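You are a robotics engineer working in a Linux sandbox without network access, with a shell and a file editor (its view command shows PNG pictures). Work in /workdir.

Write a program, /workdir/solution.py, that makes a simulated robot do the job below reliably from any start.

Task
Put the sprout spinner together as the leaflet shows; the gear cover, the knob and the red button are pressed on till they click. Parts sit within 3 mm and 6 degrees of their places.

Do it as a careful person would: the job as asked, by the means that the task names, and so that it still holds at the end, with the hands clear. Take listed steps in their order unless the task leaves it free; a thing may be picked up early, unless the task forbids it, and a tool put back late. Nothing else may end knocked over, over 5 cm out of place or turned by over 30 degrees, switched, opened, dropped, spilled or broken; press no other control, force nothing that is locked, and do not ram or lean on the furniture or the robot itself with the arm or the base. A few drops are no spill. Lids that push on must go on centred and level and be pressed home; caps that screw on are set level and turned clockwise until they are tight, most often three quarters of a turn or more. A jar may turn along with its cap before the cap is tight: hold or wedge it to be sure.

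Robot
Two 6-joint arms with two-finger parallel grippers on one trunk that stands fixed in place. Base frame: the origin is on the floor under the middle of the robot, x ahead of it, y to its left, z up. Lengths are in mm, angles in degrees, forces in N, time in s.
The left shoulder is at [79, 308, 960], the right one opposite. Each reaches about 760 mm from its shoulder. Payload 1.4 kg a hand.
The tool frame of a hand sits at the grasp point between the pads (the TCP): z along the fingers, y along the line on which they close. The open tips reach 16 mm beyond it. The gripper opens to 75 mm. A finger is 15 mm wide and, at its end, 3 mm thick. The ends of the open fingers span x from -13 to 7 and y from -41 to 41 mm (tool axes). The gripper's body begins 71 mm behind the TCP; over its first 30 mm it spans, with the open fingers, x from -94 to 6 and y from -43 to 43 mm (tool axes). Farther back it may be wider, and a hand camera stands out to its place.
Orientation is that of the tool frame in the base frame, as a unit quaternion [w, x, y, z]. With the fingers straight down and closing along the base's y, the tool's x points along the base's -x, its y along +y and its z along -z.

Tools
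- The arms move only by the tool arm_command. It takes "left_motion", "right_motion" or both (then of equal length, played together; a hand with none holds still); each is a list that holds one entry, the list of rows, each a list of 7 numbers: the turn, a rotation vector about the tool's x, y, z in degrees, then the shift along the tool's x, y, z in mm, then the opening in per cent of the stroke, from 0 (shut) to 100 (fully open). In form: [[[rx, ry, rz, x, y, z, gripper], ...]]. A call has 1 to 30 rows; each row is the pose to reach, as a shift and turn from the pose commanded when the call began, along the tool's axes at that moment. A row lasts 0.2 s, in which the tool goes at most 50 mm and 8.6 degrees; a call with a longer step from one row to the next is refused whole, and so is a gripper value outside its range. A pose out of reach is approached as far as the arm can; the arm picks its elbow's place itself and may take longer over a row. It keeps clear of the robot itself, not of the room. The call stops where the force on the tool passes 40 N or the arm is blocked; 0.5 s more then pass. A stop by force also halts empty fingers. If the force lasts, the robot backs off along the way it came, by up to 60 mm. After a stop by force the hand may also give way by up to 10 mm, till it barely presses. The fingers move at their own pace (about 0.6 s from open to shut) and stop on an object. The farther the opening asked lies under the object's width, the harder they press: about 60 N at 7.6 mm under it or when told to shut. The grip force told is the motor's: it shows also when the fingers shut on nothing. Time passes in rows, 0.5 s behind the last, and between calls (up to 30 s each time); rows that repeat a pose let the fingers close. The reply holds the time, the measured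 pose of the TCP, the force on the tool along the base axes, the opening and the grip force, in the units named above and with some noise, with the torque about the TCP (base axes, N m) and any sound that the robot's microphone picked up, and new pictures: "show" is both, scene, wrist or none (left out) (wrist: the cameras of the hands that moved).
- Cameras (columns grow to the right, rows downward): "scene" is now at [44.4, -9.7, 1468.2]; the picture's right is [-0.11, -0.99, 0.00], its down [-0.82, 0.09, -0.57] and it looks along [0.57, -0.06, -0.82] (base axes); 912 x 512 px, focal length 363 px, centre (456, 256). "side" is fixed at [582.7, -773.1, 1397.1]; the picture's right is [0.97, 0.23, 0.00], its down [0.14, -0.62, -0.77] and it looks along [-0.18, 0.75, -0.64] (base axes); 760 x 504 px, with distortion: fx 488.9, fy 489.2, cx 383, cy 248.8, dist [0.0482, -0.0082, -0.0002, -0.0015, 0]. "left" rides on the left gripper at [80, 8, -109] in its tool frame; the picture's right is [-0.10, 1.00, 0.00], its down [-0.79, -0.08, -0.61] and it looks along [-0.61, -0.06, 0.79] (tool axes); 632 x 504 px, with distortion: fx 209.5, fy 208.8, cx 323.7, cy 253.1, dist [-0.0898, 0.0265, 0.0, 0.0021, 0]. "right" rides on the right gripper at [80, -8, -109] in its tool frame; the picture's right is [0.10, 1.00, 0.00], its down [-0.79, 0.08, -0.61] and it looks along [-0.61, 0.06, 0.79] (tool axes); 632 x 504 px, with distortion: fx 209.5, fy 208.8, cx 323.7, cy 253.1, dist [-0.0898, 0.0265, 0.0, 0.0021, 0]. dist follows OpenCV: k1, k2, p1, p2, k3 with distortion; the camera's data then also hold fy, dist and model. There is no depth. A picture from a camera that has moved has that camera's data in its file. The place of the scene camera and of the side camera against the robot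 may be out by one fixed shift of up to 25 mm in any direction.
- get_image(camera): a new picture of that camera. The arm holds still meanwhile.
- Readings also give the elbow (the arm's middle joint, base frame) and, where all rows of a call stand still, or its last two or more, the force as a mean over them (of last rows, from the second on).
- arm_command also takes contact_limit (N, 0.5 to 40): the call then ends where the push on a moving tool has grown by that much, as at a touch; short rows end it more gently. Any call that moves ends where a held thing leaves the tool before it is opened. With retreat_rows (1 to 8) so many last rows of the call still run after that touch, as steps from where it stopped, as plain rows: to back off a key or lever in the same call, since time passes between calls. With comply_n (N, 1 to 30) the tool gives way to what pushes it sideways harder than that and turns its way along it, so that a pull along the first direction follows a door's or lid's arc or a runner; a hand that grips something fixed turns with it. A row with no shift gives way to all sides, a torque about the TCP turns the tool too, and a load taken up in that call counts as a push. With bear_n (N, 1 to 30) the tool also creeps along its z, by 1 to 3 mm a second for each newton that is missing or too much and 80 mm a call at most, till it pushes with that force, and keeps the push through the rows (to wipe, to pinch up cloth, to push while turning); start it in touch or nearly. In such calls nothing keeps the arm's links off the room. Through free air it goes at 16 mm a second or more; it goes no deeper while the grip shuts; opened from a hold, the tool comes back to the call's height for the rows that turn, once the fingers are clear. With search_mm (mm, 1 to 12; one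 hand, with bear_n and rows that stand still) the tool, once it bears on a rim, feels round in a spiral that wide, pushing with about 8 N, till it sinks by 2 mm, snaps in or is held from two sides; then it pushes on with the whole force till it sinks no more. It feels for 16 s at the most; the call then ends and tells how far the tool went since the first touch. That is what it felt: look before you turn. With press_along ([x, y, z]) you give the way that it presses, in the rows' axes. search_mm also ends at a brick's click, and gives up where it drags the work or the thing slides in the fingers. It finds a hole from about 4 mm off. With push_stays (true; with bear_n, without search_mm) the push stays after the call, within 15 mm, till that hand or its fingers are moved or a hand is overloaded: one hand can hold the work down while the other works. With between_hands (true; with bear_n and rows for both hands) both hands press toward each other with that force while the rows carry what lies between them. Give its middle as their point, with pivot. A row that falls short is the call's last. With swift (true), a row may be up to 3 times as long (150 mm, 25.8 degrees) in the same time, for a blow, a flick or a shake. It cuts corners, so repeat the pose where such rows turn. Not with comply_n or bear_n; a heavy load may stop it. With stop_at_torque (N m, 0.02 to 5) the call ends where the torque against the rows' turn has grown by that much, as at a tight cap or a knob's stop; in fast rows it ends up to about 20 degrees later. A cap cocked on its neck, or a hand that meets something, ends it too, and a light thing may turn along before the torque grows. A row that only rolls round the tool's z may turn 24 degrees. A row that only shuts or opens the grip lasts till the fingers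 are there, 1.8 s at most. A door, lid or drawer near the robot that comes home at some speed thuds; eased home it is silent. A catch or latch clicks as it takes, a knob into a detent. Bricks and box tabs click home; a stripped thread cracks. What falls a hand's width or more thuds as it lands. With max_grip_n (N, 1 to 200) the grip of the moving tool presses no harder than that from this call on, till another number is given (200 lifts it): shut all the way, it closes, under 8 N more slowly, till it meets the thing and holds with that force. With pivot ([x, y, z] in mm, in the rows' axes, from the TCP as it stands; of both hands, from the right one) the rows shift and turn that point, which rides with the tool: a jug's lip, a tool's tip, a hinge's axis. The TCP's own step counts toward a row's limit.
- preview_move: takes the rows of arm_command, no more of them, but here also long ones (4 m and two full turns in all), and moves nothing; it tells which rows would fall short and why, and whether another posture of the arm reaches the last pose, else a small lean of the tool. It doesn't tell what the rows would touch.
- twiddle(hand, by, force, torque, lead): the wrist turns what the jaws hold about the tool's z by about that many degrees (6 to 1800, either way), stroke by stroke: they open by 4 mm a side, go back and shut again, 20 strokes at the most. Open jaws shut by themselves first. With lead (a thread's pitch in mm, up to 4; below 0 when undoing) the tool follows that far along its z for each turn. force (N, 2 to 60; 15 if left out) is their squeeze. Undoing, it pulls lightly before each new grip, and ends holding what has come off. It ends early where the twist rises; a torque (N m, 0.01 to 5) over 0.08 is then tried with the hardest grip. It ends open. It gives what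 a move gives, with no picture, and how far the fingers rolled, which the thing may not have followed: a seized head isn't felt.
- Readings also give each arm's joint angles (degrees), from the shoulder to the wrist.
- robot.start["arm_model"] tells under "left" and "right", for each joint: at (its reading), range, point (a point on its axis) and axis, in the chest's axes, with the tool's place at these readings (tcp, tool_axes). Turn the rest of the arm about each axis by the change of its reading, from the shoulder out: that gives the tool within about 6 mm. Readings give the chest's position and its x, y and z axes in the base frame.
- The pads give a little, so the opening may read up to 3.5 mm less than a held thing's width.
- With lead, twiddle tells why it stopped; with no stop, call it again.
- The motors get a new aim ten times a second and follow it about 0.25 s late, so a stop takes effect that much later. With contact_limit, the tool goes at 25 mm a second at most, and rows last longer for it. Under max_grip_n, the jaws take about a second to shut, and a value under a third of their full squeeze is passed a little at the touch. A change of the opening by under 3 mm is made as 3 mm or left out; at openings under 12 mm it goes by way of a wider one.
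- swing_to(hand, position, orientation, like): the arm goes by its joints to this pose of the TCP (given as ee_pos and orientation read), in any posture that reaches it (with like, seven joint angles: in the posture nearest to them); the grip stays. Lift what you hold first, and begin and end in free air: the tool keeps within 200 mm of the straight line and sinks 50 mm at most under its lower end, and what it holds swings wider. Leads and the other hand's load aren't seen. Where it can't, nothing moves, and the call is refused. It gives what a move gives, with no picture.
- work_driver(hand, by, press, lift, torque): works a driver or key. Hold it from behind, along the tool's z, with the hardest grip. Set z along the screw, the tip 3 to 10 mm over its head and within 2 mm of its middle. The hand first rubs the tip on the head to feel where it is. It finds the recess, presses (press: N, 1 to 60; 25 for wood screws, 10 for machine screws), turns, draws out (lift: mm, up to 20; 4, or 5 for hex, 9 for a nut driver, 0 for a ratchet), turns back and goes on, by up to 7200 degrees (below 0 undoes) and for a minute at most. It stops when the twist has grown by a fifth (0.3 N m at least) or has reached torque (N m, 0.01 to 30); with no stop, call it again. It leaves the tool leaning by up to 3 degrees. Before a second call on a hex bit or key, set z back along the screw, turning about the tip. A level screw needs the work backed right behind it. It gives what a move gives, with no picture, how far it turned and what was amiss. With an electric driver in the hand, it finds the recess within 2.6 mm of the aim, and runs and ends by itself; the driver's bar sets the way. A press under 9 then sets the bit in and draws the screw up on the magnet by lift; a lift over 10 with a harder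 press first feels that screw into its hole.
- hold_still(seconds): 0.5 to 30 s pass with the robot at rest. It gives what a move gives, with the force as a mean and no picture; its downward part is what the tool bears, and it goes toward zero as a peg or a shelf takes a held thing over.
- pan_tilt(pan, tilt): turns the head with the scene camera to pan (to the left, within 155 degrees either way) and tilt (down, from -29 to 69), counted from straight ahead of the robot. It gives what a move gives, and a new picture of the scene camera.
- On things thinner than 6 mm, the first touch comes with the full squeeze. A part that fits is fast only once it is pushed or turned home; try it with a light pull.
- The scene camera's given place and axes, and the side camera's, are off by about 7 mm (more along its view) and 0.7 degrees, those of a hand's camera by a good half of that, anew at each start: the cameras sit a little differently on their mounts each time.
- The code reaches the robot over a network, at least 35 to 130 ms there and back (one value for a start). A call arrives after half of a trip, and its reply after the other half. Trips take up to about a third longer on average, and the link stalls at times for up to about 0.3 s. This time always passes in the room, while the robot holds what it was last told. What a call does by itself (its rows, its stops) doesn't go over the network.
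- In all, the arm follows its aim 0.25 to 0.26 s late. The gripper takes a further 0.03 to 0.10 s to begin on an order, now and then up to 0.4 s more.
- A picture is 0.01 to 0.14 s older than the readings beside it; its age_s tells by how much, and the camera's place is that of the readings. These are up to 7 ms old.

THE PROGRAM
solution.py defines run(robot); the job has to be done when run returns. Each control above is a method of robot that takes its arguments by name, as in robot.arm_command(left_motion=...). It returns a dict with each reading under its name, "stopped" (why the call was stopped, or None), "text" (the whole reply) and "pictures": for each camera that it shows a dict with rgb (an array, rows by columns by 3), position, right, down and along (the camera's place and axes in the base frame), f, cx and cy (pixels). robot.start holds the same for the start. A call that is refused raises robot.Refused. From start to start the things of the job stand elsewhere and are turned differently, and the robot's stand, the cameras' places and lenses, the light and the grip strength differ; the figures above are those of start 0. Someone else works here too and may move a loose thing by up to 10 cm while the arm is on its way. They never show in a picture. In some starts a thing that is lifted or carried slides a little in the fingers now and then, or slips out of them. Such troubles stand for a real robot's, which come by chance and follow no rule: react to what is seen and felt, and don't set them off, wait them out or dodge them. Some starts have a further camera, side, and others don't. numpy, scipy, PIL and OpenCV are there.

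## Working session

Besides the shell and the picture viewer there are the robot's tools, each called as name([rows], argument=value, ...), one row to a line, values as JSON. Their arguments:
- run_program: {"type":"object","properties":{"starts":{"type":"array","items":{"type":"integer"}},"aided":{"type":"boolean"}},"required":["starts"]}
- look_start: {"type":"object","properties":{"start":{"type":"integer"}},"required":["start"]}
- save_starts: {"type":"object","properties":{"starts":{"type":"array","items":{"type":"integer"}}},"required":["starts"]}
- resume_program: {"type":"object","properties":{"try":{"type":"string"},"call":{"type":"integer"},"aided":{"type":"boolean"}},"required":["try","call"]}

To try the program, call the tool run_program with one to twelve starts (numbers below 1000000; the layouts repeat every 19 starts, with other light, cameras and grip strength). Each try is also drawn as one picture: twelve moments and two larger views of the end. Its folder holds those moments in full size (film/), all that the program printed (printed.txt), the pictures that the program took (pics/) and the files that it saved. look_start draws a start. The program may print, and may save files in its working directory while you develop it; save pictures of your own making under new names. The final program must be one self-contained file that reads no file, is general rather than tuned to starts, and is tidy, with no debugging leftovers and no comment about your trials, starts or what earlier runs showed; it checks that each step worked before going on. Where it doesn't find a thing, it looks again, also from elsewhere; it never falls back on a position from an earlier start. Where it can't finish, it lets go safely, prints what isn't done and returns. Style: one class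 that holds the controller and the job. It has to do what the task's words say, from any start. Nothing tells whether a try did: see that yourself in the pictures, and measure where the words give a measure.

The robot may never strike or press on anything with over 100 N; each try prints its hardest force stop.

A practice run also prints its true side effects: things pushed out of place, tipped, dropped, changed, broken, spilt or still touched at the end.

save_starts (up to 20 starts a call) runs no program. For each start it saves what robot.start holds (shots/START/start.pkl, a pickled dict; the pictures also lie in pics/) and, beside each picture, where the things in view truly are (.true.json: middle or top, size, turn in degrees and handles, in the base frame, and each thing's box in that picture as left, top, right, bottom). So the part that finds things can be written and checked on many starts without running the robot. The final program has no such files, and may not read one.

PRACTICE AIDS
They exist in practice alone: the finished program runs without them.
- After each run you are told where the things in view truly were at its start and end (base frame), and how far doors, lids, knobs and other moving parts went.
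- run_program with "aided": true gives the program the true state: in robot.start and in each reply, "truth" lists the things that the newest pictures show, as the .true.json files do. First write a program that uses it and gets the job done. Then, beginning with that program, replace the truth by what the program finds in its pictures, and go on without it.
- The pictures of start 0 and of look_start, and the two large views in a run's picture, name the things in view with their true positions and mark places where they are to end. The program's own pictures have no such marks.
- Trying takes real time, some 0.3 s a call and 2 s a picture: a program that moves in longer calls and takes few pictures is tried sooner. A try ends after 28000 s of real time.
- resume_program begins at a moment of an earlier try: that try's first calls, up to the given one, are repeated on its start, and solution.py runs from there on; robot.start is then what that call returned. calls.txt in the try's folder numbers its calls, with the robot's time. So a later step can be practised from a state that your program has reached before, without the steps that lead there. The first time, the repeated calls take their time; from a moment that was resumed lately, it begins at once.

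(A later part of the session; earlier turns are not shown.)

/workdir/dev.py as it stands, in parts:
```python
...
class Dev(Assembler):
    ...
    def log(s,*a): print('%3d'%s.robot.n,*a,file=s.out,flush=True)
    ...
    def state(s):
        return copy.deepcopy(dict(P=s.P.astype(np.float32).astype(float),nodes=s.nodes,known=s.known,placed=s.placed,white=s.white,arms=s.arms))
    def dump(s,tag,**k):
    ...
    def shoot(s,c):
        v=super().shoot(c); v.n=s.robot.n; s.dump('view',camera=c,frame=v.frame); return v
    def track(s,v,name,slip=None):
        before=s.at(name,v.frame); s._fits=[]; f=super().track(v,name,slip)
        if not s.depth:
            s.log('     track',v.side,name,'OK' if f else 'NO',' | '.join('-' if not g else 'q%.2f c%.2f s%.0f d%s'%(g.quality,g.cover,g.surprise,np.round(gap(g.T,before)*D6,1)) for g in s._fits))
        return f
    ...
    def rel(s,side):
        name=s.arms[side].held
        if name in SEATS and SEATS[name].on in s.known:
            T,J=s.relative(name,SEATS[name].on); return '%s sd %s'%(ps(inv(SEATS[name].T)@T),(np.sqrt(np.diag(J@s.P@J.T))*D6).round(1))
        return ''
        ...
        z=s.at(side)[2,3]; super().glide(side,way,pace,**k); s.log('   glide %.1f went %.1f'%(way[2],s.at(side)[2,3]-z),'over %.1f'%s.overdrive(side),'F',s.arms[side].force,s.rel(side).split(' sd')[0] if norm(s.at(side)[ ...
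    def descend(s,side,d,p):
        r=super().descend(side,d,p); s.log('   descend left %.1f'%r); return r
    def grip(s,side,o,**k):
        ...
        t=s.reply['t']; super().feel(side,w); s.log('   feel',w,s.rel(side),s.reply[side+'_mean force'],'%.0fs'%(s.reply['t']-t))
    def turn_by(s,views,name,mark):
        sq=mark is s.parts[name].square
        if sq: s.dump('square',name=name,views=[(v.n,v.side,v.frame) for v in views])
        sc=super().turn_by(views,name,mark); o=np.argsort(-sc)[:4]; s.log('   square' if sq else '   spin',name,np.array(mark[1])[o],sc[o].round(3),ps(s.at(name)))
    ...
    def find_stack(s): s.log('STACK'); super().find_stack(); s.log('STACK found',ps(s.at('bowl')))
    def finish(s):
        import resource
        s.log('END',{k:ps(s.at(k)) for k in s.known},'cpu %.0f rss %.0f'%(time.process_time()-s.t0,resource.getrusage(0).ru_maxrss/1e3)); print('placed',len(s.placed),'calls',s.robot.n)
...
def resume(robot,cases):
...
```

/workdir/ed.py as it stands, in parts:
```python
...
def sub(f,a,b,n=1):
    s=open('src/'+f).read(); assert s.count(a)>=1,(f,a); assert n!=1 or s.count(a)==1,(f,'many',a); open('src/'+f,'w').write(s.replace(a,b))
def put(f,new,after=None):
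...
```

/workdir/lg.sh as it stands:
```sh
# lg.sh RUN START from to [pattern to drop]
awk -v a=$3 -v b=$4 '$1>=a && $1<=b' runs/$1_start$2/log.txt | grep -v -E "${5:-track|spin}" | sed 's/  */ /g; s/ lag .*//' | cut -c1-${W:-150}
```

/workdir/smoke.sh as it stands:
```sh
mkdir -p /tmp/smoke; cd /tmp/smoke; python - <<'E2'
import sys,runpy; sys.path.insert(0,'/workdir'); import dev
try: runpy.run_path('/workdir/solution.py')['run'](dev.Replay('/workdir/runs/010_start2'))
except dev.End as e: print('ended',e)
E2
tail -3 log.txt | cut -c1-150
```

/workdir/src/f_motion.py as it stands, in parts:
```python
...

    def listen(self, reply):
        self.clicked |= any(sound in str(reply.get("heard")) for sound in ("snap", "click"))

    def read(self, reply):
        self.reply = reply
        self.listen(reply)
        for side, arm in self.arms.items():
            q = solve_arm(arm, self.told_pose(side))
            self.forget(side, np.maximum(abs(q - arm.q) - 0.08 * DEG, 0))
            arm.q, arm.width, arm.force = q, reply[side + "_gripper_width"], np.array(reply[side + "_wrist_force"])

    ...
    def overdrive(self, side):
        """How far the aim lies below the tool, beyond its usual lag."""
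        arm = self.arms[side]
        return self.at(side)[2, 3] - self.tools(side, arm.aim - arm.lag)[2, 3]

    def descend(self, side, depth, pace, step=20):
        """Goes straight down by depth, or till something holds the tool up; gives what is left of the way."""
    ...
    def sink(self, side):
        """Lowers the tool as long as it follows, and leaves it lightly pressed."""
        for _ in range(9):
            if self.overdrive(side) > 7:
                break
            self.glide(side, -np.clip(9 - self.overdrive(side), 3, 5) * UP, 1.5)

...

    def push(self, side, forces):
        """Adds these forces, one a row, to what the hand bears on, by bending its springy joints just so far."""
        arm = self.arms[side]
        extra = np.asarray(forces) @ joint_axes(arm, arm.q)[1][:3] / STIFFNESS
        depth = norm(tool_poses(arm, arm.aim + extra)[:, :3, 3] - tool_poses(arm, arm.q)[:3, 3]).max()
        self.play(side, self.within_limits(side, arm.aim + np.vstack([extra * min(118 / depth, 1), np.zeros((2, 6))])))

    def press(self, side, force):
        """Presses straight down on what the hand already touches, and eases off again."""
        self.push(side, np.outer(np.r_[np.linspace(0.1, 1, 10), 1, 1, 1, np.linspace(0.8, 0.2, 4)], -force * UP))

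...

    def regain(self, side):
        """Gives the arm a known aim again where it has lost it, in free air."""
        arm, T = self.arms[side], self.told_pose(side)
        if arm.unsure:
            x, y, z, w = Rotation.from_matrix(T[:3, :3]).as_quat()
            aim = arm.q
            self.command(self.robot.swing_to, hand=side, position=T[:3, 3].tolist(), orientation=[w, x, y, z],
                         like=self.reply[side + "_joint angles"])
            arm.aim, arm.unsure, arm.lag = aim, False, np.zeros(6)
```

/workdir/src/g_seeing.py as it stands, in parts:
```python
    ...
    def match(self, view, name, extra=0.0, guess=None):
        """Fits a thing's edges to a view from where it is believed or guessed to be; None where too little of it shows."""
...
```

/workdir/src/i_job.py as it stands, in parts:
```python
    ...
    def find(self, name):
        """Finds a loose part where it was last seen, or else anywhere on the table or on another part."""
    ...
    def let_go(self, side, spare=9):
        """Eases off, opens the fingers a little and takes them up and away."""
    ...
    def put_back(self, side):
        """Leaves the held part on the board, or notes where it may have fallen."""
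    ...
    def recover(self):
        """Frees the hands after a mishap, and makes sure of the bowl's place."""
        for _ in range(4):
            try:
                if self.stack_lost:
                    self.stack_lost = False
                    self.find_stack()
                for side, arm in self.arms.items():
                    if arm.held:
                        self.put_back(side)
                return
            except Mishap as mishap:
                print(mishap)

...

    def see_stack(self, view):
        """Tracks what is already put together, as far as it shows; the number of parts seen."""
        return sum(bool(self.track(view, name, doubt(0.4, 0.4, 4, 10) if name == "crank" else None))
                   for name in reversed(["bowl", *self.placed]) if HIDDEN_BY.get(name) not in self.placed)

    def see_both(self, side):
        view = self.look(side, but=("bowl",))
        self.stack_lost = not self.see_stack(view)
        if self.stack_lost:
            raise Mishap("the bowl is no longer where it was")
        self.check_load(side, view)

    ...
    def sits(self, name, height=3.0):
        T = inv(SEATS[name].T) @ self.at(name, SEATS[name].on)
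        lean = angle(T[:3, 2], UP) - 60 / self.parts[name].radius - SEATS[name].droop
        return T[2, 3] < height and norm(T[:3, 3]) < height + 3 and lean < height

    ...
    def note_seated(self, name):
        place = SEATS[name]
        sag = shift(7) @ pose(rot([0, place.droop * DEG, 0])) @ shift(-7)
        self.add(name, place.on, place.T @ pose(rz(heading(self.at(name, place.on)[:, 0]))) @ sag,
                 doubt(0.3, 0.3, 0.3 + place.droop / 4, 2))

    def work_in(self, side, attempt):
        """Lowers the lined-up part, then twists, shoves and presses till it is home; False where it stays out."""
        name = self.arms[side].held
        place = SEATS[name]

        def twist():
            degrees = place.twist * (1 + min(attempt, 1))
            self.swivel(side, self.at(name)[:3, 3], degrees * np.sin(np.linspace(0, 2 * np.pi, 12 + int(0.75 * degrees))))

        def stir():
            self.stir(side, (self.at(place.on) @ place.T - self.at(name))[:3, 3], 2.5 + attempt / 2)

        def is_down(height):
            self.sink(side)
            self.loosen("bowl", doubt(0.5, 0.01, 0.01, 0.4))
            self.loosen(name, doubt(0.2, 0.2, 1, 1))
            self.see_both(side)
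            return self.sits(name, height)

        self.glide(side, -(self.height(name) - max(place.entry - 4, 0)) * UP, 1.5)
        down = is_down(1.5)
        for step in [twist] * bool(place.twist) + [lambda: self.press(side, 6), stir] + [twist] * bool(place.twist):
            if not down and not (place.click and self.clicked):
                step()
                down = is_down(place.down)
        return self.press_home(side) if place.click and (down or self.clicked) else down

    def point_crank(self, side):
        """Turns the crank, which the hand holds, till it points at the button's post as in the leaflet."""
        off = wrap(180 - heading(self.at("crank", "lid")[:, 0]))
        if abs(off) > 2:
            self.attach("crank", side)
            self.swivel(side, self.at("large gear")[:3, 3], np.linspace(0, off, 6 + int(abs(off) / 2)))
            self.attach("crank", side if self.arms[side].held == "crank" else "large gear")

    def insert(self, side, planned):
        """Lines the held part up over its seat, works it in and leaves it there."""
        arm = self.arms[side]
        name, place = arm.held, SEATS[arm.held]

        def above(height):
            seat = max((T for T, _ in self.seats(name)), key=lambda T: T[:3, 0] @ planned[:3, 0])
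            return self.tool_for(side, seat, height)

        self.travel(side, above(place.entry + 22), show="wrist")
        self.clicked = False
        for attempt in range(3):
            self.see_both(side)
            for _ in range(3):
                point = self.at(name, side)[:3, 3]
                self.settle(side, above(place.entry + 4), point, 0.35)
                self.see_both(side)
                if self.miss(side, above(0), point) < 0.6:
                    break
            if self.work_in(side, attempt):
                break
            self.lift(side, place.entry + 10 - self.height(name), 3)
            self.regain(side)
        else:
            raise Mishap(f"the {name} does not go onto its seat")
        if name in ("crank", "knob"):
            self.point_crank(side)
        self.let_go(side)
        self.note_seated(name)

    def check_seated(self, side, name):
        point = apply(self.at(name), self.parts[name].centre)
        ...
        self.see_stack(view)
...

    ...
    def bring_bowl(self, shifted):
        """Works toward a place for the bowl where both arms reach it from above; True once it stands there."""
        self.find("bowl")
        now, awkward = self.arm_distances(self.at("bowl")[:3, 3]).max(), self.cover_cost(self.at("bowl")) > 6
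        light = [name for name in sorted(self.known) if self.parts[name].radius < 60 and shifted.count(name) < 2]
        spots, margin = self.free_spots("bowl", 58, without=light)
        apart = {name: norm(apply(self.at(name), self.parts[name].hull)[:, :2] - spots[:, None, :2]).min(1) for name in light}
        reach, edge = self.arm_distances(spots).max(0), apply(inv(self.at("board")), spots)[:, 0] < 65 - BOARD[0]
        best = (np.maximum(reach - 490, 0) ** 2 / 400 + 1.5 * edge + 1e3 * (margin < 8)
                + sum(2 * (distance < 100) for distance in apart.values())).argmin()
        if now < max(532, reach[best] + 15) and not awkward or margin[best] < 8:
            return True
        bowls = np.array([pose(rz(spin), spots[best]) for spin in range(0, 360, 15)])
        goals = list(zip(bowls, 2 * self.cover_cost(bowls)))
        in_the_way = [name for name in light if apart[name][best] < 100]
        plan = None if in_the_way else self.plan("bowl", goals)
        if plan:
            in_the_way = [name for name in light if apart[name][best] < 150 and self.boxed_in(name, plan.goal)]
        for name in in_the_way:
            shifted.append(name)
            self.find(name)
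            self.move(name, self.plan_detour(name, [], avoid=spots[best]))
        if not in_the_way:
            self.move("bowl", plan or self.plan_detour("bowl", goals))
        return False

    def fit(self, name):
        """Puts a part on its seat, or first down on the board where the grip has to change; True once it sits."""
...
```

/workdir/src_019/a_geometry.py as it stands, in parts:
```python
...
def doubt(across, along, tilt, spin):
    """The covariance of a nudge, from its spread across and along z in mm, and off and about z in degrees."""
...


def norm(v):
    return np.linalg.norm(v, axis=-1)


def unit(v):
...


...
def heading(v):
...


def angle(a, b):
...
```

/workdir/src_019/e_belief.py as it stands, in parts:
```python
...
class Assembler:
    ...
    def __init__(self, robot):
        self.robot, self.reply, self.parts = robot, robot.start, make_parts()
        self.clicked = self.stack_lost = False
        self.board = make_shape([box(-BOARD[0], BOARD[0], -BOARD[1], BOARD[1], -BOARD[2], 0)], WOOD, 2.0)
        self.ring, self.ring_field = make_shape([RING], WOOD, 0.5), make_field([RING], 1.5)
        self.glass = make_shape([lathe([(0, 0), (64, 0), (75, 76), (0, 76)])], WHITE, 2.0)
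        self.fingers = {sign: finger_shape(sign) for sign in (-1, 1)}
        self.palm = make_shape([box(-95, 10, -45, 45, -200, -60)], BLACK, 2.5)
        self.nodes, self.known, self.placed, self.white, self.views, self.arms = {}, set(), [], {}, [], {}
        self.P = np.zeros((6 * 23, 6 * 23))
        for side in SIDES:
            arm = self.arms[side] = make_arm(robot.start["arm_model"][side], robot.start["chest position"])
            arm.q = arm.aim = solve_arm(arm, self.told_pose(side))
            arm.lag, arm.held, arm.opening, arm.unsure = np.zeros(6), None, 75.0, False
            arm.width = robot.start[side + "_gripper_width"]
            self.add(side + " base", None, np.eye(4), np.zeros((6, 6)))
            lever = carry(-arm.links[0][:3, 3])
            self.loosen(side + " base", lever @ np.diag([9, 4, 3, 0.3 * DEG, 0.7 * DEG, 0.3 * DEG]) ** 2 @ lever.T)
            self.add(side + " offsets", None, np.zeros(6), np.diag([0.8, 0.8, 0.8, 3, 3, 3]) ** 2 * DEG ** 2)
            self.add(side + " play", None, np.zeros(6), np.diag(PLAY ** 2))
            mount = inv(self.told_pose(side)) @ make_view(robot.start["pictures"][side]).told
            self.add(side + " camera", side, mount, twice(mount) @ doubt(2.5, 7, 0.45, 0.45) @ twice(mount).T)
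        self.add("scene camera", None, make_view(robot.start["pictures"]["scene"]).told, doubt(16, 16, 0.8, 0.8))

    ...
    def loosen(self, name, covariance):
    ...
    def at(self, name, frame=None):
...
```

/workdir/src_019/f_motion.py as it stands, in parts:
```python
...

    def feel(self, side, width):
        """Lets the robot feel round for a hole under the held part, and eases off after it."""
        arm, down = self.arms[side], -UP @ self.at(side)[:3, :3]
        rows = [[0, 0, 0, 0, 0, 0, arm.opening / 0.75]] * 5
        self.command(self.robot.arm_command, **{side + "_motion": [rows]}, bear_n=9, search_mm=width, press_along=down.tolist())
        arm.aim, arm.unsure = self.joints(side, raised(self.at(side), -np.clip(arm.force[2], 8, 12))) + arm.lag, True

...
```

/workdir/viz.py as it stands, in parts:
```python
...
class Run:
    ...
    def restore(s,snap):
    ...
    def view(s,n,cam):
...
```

```bash
cd /workdir; python - <<'E'
from ed import *
put('i_job.py','''
    def see_stack(self, view):
        """Tracks what is already put together, as far as it shows; False where it isn't in its place."""
        fits = [self.track(view, name) for name in ["lid"] * ("lid" in self.placed) + ["bowl"]]
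        if not any(fit and fit.quality > 0.2 for fit in fits):
            return False
        for name in self.placed:
            if name != "lid" and HIDDEN_BY.get(name) not in self.placed:
                self.track(view, name, doubt(0.4, 0.4, 4, 10) if name == "crank" else None)
        return True
''')
put('f_motion.py','''
    def listen(self, reply):
        """A click comes from the part in the hand, if that is one that clicks."""
        if any(sound in str(reply.get("heard")) for sound in ("snap", "click")):
            self.clicked |= {arm.held for arm in self.arms.values() if arm.held in SEATS and SEATS[arm.held].click}
''')
sub('e_belief.py','        self.clicked = self.stack_lost = False\n','        self.clicked, self.stack_lost = set(), False\n')
put('i_job.py','''
    def press_home(self, side, name):
        """Presses ever harder on a part till it clicks."""
        for force in (8, 14, 20, 27):
            if name not in self.clicked:
                self.press(side, force)
        return name in self.clicked
''')
sub('i_job.py','''            if not down and not (place.click and self.clicked):
                step()
                down = is_down(place.down)
        return self.press_home(side) if place.click and (down or self.clicked) else down
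''','''            if not down:
                step()
                down = name in self.clicked or is_down(place.down)
        return self.press_home(side, name) if down and place.click else down
''')
sub('i_job.py','''        self.clicked = False
''','')
sub('i_job.py','''                    if arm.held:
                        self.put_back(side)
''','''                    if arm.held in self.clicked:
                        self.let_go(side)
                    elif arm.held:
                        self.put_back(side)
''')
sub('i_job.py','''        self.find(name)
        if not SEATS[name].click and self.sits(name):
''','''        if name not in self.clicked:
            self.find(name)
        if name in self.clicked or not SEATS[name].click and self.sits(name):
''')
s=open('dev.py').read()
a=s.index('    def feel(s'); b=s.index('    def turn_by')
s=s[:a]+s[b:]
a=s.index('    def push(s'); b=s.index('    def regain')
s=s[:a]+'''    def press(s,side,f):
        super().press(side,f); s.log('   press',f,sorted(s.clicked),'over %.1f'%s.overdrive(side),s.rel(side).split(' sd')[0])
    def stir(s,side,d,f):
        super().stir(side,d,f); s.log('   stir',d.round(1),f,'over %.1f'%s.overdrive(side),s.rel(side).split(' sd')[0])
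'''+s[b:]
s=s.replace('def descend(s,side,d,p):\n        r=super().descend(side,d,p)','def descend(s,side,*a):\n        r=super().descend(side,*a)')
s=s.replace('white=s.white,arms=s.arms','white=s.white,arms=s.arms,clicked=s.clicked').replace('limit=9\n','limit=12\n')
s=s.replace("    def finish(s):","    def point_crank(s,side):\n        a=heading(s.at('crank','lid')[:,0]); super().point_crank(side); s.log('   point %.1f -> %.1f'%(a,heading(s.at('crank','lid')[:,0])))\n    def finish(s):")
open('dev.py','w').write(s)
E
cat > solution.py <<'E'
import sys; sys.path.insert(0,'/workdir')
import dev
from dev import *
def a(A,sn):
    side='right'; A.arms[side].quality=.4
    v=A.shoot(side); A.turn_by([v],'gear cover',A.parts['gear cover'].key); A.see_both(side)
    A.stir(side,(A.at('lid')@SEATS['gear cover'].T-A.at('gear cover'))[:3,3],2.5); A.sink(side); A.loosen("bowl", doubt(0.5, 0.01, 0.01, 0.4)); A.see_both(side)
    if not A.sits('gear cover',2.5):
        A.stir(side,(A.at('lid')@SEATS['gear cover'].T-A.at('gear cover'))[:3,3],3.5); A.sink(side); A.loosen("bowl", doubt(0.5, 0.01, 0.01, 0.4)); A.see_both(side)
    A.log(A.press_home(side,'gear cover')); A.see_both(side); A.let_go(side); A.note_seated('gear cover'); A.check_seated(side,'gear cover')
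def run(robot): dev.resume(robot,{('019_start31',278):a})
E
python -c "import solution"; sed -n 278,280p runs/019_start31/calls.txt | cut -c1-100
```

```text
278 758.0 s get_image
279 762.6 s arm_command
280 767.1 s arm_command
```

resume_program(try="019_start31", call=278, aided=true)

```text
start 31: the program ran to its end; ended at 807 s after 14 calls; force stops 0; side effects: none; picture: runs/020_start31/film.png
truly, at the start (base frame, mm): spinner bowl middle [549.0, -76.0, 799.0], turned 19.0 degrees; spinner basket middle [594.0, 110.0, 783.0], turned -90.0 degrees; drive plate middle [474.0, 341.0, 761.0], turned 146.0 degrees; spinner lid middle [579.0, -315.0, 763.0], turned -90.0 degrees; small gear middle [391.0, -205.0, 766.0], turned 78.0 degrees; large gear middle [439.0, -280.0, 771.0], turned -90.0 degrees; spinner crank middle [528.0, -470.0, 767.0], turned 65.0 degrees; gear cover middle [406.0, 91.0, 763.0], turned -17.0 degrees; crank knob middle [447.0, -513.0, 753.0], turned 2.0 degrees; brake button middle [612.0, 205.0, 763.0], turned -121.0 degrees; door lever middle [239.0, 572.0, 1021.0], turned to -0.0 degrees (shut 0.0, open 40.0); spinner board middle [524.0, -80.0, 755.0], turned -90.0 degrees; door middle [-50.0, 572.0, 999.0], turned to 0.0 degrees (shut 0.0, open 100.0)
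truly, at the end (base frame, mm): spinner bowl middle [443.0, -49.0, 799.0], turned -15.0 degrees; spinner basket middle [443.0, -50.0, 790.0], turned -153.0 degrees; drive plate middle [443.0, -50.0, 820.0], turned 73.0 degrees; spinner lid middle [442.0, -50.0, 839.0], turned -15.0 degrees; small gear middle [443.0, -50.0, 833.0], turned -17.0 degrees; large gear middle [473.0, -58.0, 851.0], turned 166.0 degrees; spinner crank middle [528.0, -470.0, 767.0], turned 65.0 degrees; gear cover middle [464.0, -55.0, 844.0], turned -14.0 degrees; crank knob middle [447.0, -513.0, 753.0], turned 2.0 degrees; brake button middle [612.0, 205.0, 763.0], turned -121.0 degrees; spinner board middle [524.0, -80.0, 755.0], turned -90.0 degrees; door lever middle [239.0, 572.0, 1021.0], turned to -0.0 degrees (shut 0.0, open 40.0); spinner leaflet middle [798.0, -104.0, 873.0], turned -90.0 degrees; sprouter leaflet middle [571.0, 19.0, 529.0], turned -90.0 degrees
truly, parts that move: door lever turns from 0 (shut) to 40 (open) degrees: -0 at the start, -0 to -0 on the way, -0 at the end; door turns from 0 (shut) to 100 (open) degrees: 0 at the start, 0 to 0 on the way, 0 at the end
placed 5 calls 292
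```

```bash
cd /workdir; W=170 bash lg.sh 020 31 0 999 "regain|track .* (board|bowl)|END"; cp solution.py /tmp/sol_resume.py; printf "import sys; sys.path.insert(0,'/workdir')\nimport dev\ndef run(robot): dev.go(robot)\n" > solution.py; bash smoke.sh
```

```text
278 spin gear cover [ 0 180] [0.19 0.01] (461.2 -49.6 845.6 y-13.5 t0.3)
279 track right lid OK q0.69 c1.00 s4 d[ 1. -0.2 -0.5 0.1 -0. 0. ]
279 track right small gear NO -
279 track right large gear OK q0.30 c0.77 s0 d[ 0. -0.1 0.1 -0. -0.1 -0.1]
279 track right gear cover OK q0.60 c1.00 s1 d[-0.1 0.2 -1. 0.3 0.4 -0.1] | q0.60 c0.99 s1 d[-0.1 0.2 -1.1 0.3 0.4 -0.2]
279 load gear cover True [-1.9 0.1 -2.9 -0.3 -0.3 -0.2] w 57.0 (1.5 1.8 5.4 y0.6 t0.5)
280 stir [-1.9 -1.4 -5.4] 2.5 over 0.6 (2.0 0.9 -1.1 y0.6 t0.5)
281 glide -5.0 went -0.2 over 5.5 F [1.3 1.4 2.6] (2.1 1.2 -1.3 y0.6 t0.4)
282 glide -3.5 went -0.3 over 8.7 F [1.9 1.6 5.5] (2.3 1.3 -1.6 y0.6 t0.4)
283 track right lid OK q0.69 c1.00 s4 d[ 1. -0.1 0.3 -0.1 -0.4 0.2]
283 track right small gear NO -
283 track right large gear OK q0.36 c0.96 s0 d[ 0.1 0.1 -0.2 0.1 0. -0.2]
283 track right gear cover OK q0.62 c0.99 s0 d[-0.1 0.1 -0.7 0. 0. 0.2] | q0.62 c0.99 s1 d[-0.2 0.1 -0.8 0.2 -0.3 0.1]
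283 load gear cover True [-1.9 0.1 -3. -0.4 -0.3 -0.1] w 57.0 (2.3 0.4 -1.5 y0.8 t0.5)
284 press 8 [] over 8.9 (2.8 0.1 -1.3 y1.0 t0.6)
285 press 14 [] over 9.0 (3.0 0.0 -1.3 y1.1 t0.9)
286 !! None ['heard: snap']
286 press 20 ['gear cover'] over 8.5 (1.8 0.9 -1.8 y1.1 t0.9)
286 True
287 track right lid OK q0.70 c1.00 s5 d[ 0.6 0.4 -0.4 -0.1 0. 0.1]
287 track right small gear NO -
287 track right large gear OK q0.31 c0.99 s0 d[ 0. -0.1 0.4 0. 0.1 -0.1]
287 track right gear cover OK q0.59 c0.99 s0 d[ 0. 0.1 -0.3 0.1 0.1 -0. ] | q0.59 c0.99 s1 d[ 0.1 0.1 -0.3 0.1 0.4 0.1]
287 load gear cover True [-1.9 0.1 -3. -0.4 -0.2 -0.2] w 57.0 (2.0 0.1 -2.2 y1.1 t0.9)
288 glide 6.0 went -0.3 over 2.2 F [-0.9 -1.7 0. ] (2.8 -1.0 -2.5 y1.1 t0.7)
289 grip 66.0 w 65.9 f 0.1
290 glide 34.5 went 23.6 over -7.4 F [ 0.1 0.1 -1.4] 
291 glide 5.0 went 5.1 over -7.3 F [ 0.6 0.4 -0.9] 
292 track right lid OK q0.68 c1.00 s10 d[-1.7 -0.1 -0.5 -0.1 -0.2 -0.1]
292 track right small gear NO -
292 track right large gear OK q0.25 c1.00 s0 d[-0.1 0.1 -0.2 0.1 0. 0.1]
292 track right gear cover OK q0.48 c0.97 s6 d[-0.3 -1.2 0.6 0. -0.2 0.1] | q0.65 c0.98 s53 d[-0.8 -2.4 3.4 -1.5 1. 1.9]
292 SEATED gear cover True (2.1 1.2 -3.1 y1.5 t2.6) bowl (439.5 -44.8 759.8 y-14.2 t0.2)
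292 TRUE {'name': 'spinner lid', 'centre': [442.0, -50.0, 839.0], 'size': [192.0, 150.0, 15.0], 'yaw': -15.0, 'tilt': 0, 'foot_top_z': [832.0, 847.0]}
292 TRUE {'name': 'large gear', 'centre': [473.0, -58.0, 851.0], 'size': [47.0, 48.0, 30.0], 'yaw': 166.0, 'tilt': 0, 'foot_top_z': [836.0, 866.0]}
292 TRUE {'name': 'spinner crank', 'centre': [528.0, -470.0, 767.0], 'size': [66.0, 24.0, 23.0], 'yaw': 65.0, 'tilt': 0, 'foot_top_z': [756.0, 779.0]}
292 TRUE {'name': 'gear cover', 'centre': [464.0, -55.0, 844.0], 'size': [80.0, 58.0, 15.0], 'yaw': -14.0, 'tilt': 0, 'foot_top_z': [836.0, 851.0]}
ended 15 swing_to
 12    spin bowl [-90 -86 -82  86] [0.15 0.14 0.13 0.12] (530.8 -27.9 754.4 y-90.1 t0.4)
 12 IDENT bowl 0.65 (531.5 -27.6 753.6 y-89.6 t0.1) 2.2s
 12 IDENT crank 0.43 (337.9 -342.8 753.4 y-4.2 t0.0) 0.2s
```

```bash
cd /workdir; W=190 bash lg.sh 019 31 241 253 "regain|spin|track .* (bowl|plate|basket)"; cat > t43.py <<'E'
from viz import *
# independent (weak prior) fits of seated parts relative to the lid, from recorded views
import glob
res={}
for f in ['runs/019_start%d'%s for s in (20,23,31,16)]:
    r=Run(f)
    for sn in r.S:
        st=sn['state']
        if sn['tag']!='view' or sn['camera']=='scene' or 'gear cover' not in st['placed'] or sn['n']%2: continue
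        A=r.restore(sn); T=A.at('gear cover',sn['frame'])
        if norm(T[:3,3])>190 or angle(T[:3,3],UP)>40: continue
        v=r.view(sn['n'],sn['camera']); fl=A.match(v,'lid',doubt(2,2,1,1)); fc=A.match(v,'gear cover',doubt(2,2,1,1))
        if fl and fc and fl.quality>.4 and fc.quality>.35:
            E=inv(SEATS['gear cover'].T)@inv(fl.T)@fc.T; d=(fc.T[:3,3]-(fl.T@SEATS['gear cover'].T)[:3,3]); res.setdefault(f,[]).append([*E[:3,3],d@unit(T[:3,3])])
    print(f,len(res.get(f,[])),np.mean(res[f],0).round(1),np.std(res[f],0).round(1))
E
python t43.py
```

```text
241 glide 5.0 went 6.9 over -5.1 F [ 0.5 0.7 -2.4] 
241 FIT gear cover
242 track right board OK q0.70 c1.00 s2 d[-0.4 1.6 0.9 -0. -0.1 0.2]
243 track right board OK q0.86 c1.00 s1 d[ 1.2 0.3 0.5 -0. 0.2 -0.1]
243 IDENT gear cover 0.89 (498.6 -304.4 759.0 y-89.9 t0.2) 0.5s
243 PLAN gear cover right cost 0.1 pitch 20/20 yaw -90/-14 w 58.0 to (460.2 -51.6 840.3 y-13.7 t0.1) 0.0s
243 TAKE gear cover
244 track right board OK q0.71 c1.00 s1 d[-0.6 -0.9 0.4 0. 0.1 -0.2]
244 track right gear cover OK q0.49 c0.97 s3 d[ 0.1 -0.4 -1.9 0.5 -0.1 0.1] | q0.50 c0.97 s5 d[ 0.1 -0.3 -2.2 0.9 -0.2 0.1]
245 settle 1 miss 0.65 dz 1.5
246 track right gear cover OK q0.54 c0.97 s3 d[-0.4 0.8 0.8 -0.1 -0.6 0.1]
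248 settle 2 miss 0.71 dz 0.3
249 glide -16.1 went -14.4 over 1.8 F [ 0.2 -0.2 -0.3] 
250 glide -1.8 went -2.7 over 0.9 F [-0.2 0.5 0.8] 
250 descend left -1.7
251 grip 0 w 57.0 f 50.6
251 track right gear cover OK q0.46 c0.96 s5 d[ 0.1 1.8 0.2 -1.3 0.4 -0.2] | q0.49 c1.00 s13 d[-0.2 3. 2.2 0.9 0. 0. ]
251 load gear cover True [-1.9 0.3 -2.2 -0.4 -1.2 -0.1] w 57.0 
252 glide 20.0 went 14.1 over -6.9 F [-0.1 -0.8 -0.7] 
252 track right gear cover OK q0.64 c0.99 s2 d[-0.1 0.5 -0.4 0.5 -0.2 -0. ] | q0.64 c0.99 s2 d[-0.1 0.5 -0.5 0.6 -0.2 -0. ]
252 load gear cover True [-2.1 0.2 -2.4 -0.2 -0.7 0. ] w 57.0 
252 INSERT gear cover
253 track right board OK q0.70 c1.00 s1 d[ 0.7 -1. -0.5 0.2 0.2 -0.2]
253 track right large gear NO -
253 track right small gear OK q0.49 c0.99 s0 d[-0.1 -0.3 0.7 0. 0.1 0.2]
253 track right lid OK q0.62 c1.00 s1 d[-0. 0.3 -0.7 0.1 -0.1 -0. ]
253 track right gear cover OK q0.70 c1.00 s1 d[-0. 0.2 -0.7 0.3 -0.1 0. ] | q0.71 c1.00 s1 d[-0. 0.3 -0.8 0.4 -0.1 -0. ]
253 load gear cover True [-2.1 0.2 -2.6 -0.2 -0.6 0.1] w 57.0 (3.4 -4.8 32.4 y-0.9 t0.3)
runs/019_start20 7 [ 0.4  0.1 -2.3  2.2] [0.6 1.  0.7 0.8]
runs/019_start23 4 [ 1.3  1.3 -2.5  3. ] [0.3 0.  0.4 0.3]
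runs/019_start31 4 [ 0.7  0.2 -2.9  2.6] [0.7 0.9 0.6 1.1]
runs/019_start16 10 [-0.1  0.  -1.6  1.5] [0.5 0.8 1.7 1.8]
```

```bash
cd /workdir && ls && wc -l src/*.py && cat solution.py && cat smoke.sh
```

```text
__pycache__
a.out
b.out
ba.py
chk.py
consts.py
core.py
crop.py
dev.py
dev0.py
dev1.py
e1.py
ed.py
kin.py
lg.sh
lib0.py
m1.py
m2.py
m3.py
m4.py
m5.py
mfit.py
models.py
old
par.json
pics
pv.py
runs
shapes.py
shots
smoke.sh
solution.py
src
src_015
src_018
src_019
start0
t1.py
t10.py
t11.py
t12.py
t13.py
t14.py
t15.py
t16.py
t17.py
t18.py
t19.py
t2.py
t20.py
t21.py
t22.py
t23.py
t24.py
t25.py
t26.py
t27.py
t28.py
t29.py
t3.py
t30.py
t31.py
t32.py
t33.py
t34.py
t35.py
t36.py
t37.py
t38.py
t39.py
t4.py
t40.py
t41.py
t42.py
t43.py
t5.py
t6.py
t7.py
t8.py
t9.py
tplan.py
tsim.py
ttumble.py
v
vis.py
viz.py
   270 src/a_geometry.py
   157 src/b_parts.py
   277 src/c_vision.py
    95 src/d_arm.py
   128 src/e_belief.py
   195 src/f_motion.py
   219 src/g_seeing.py
   210 src/h_planning.py
   447 src/i_job.py
  1998 total
import sys; sys.path.insert(0,'/workdir')
import dev
def run(robot): dev.go(robot)
mkdir -p /tmp/smoke; cd /tmp/smoke; python - <<'E2'
import sys,runpy; sys.path.insert(0,'/workdir'); import dev
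try: runpy.run_path('/workdir/solution.py')['run'](dev.Replay('/workdir/runs/010_start2'))
except dev.End as e: print('ended',e)
E2
tail -3 log.txt | cut -c1-150
```

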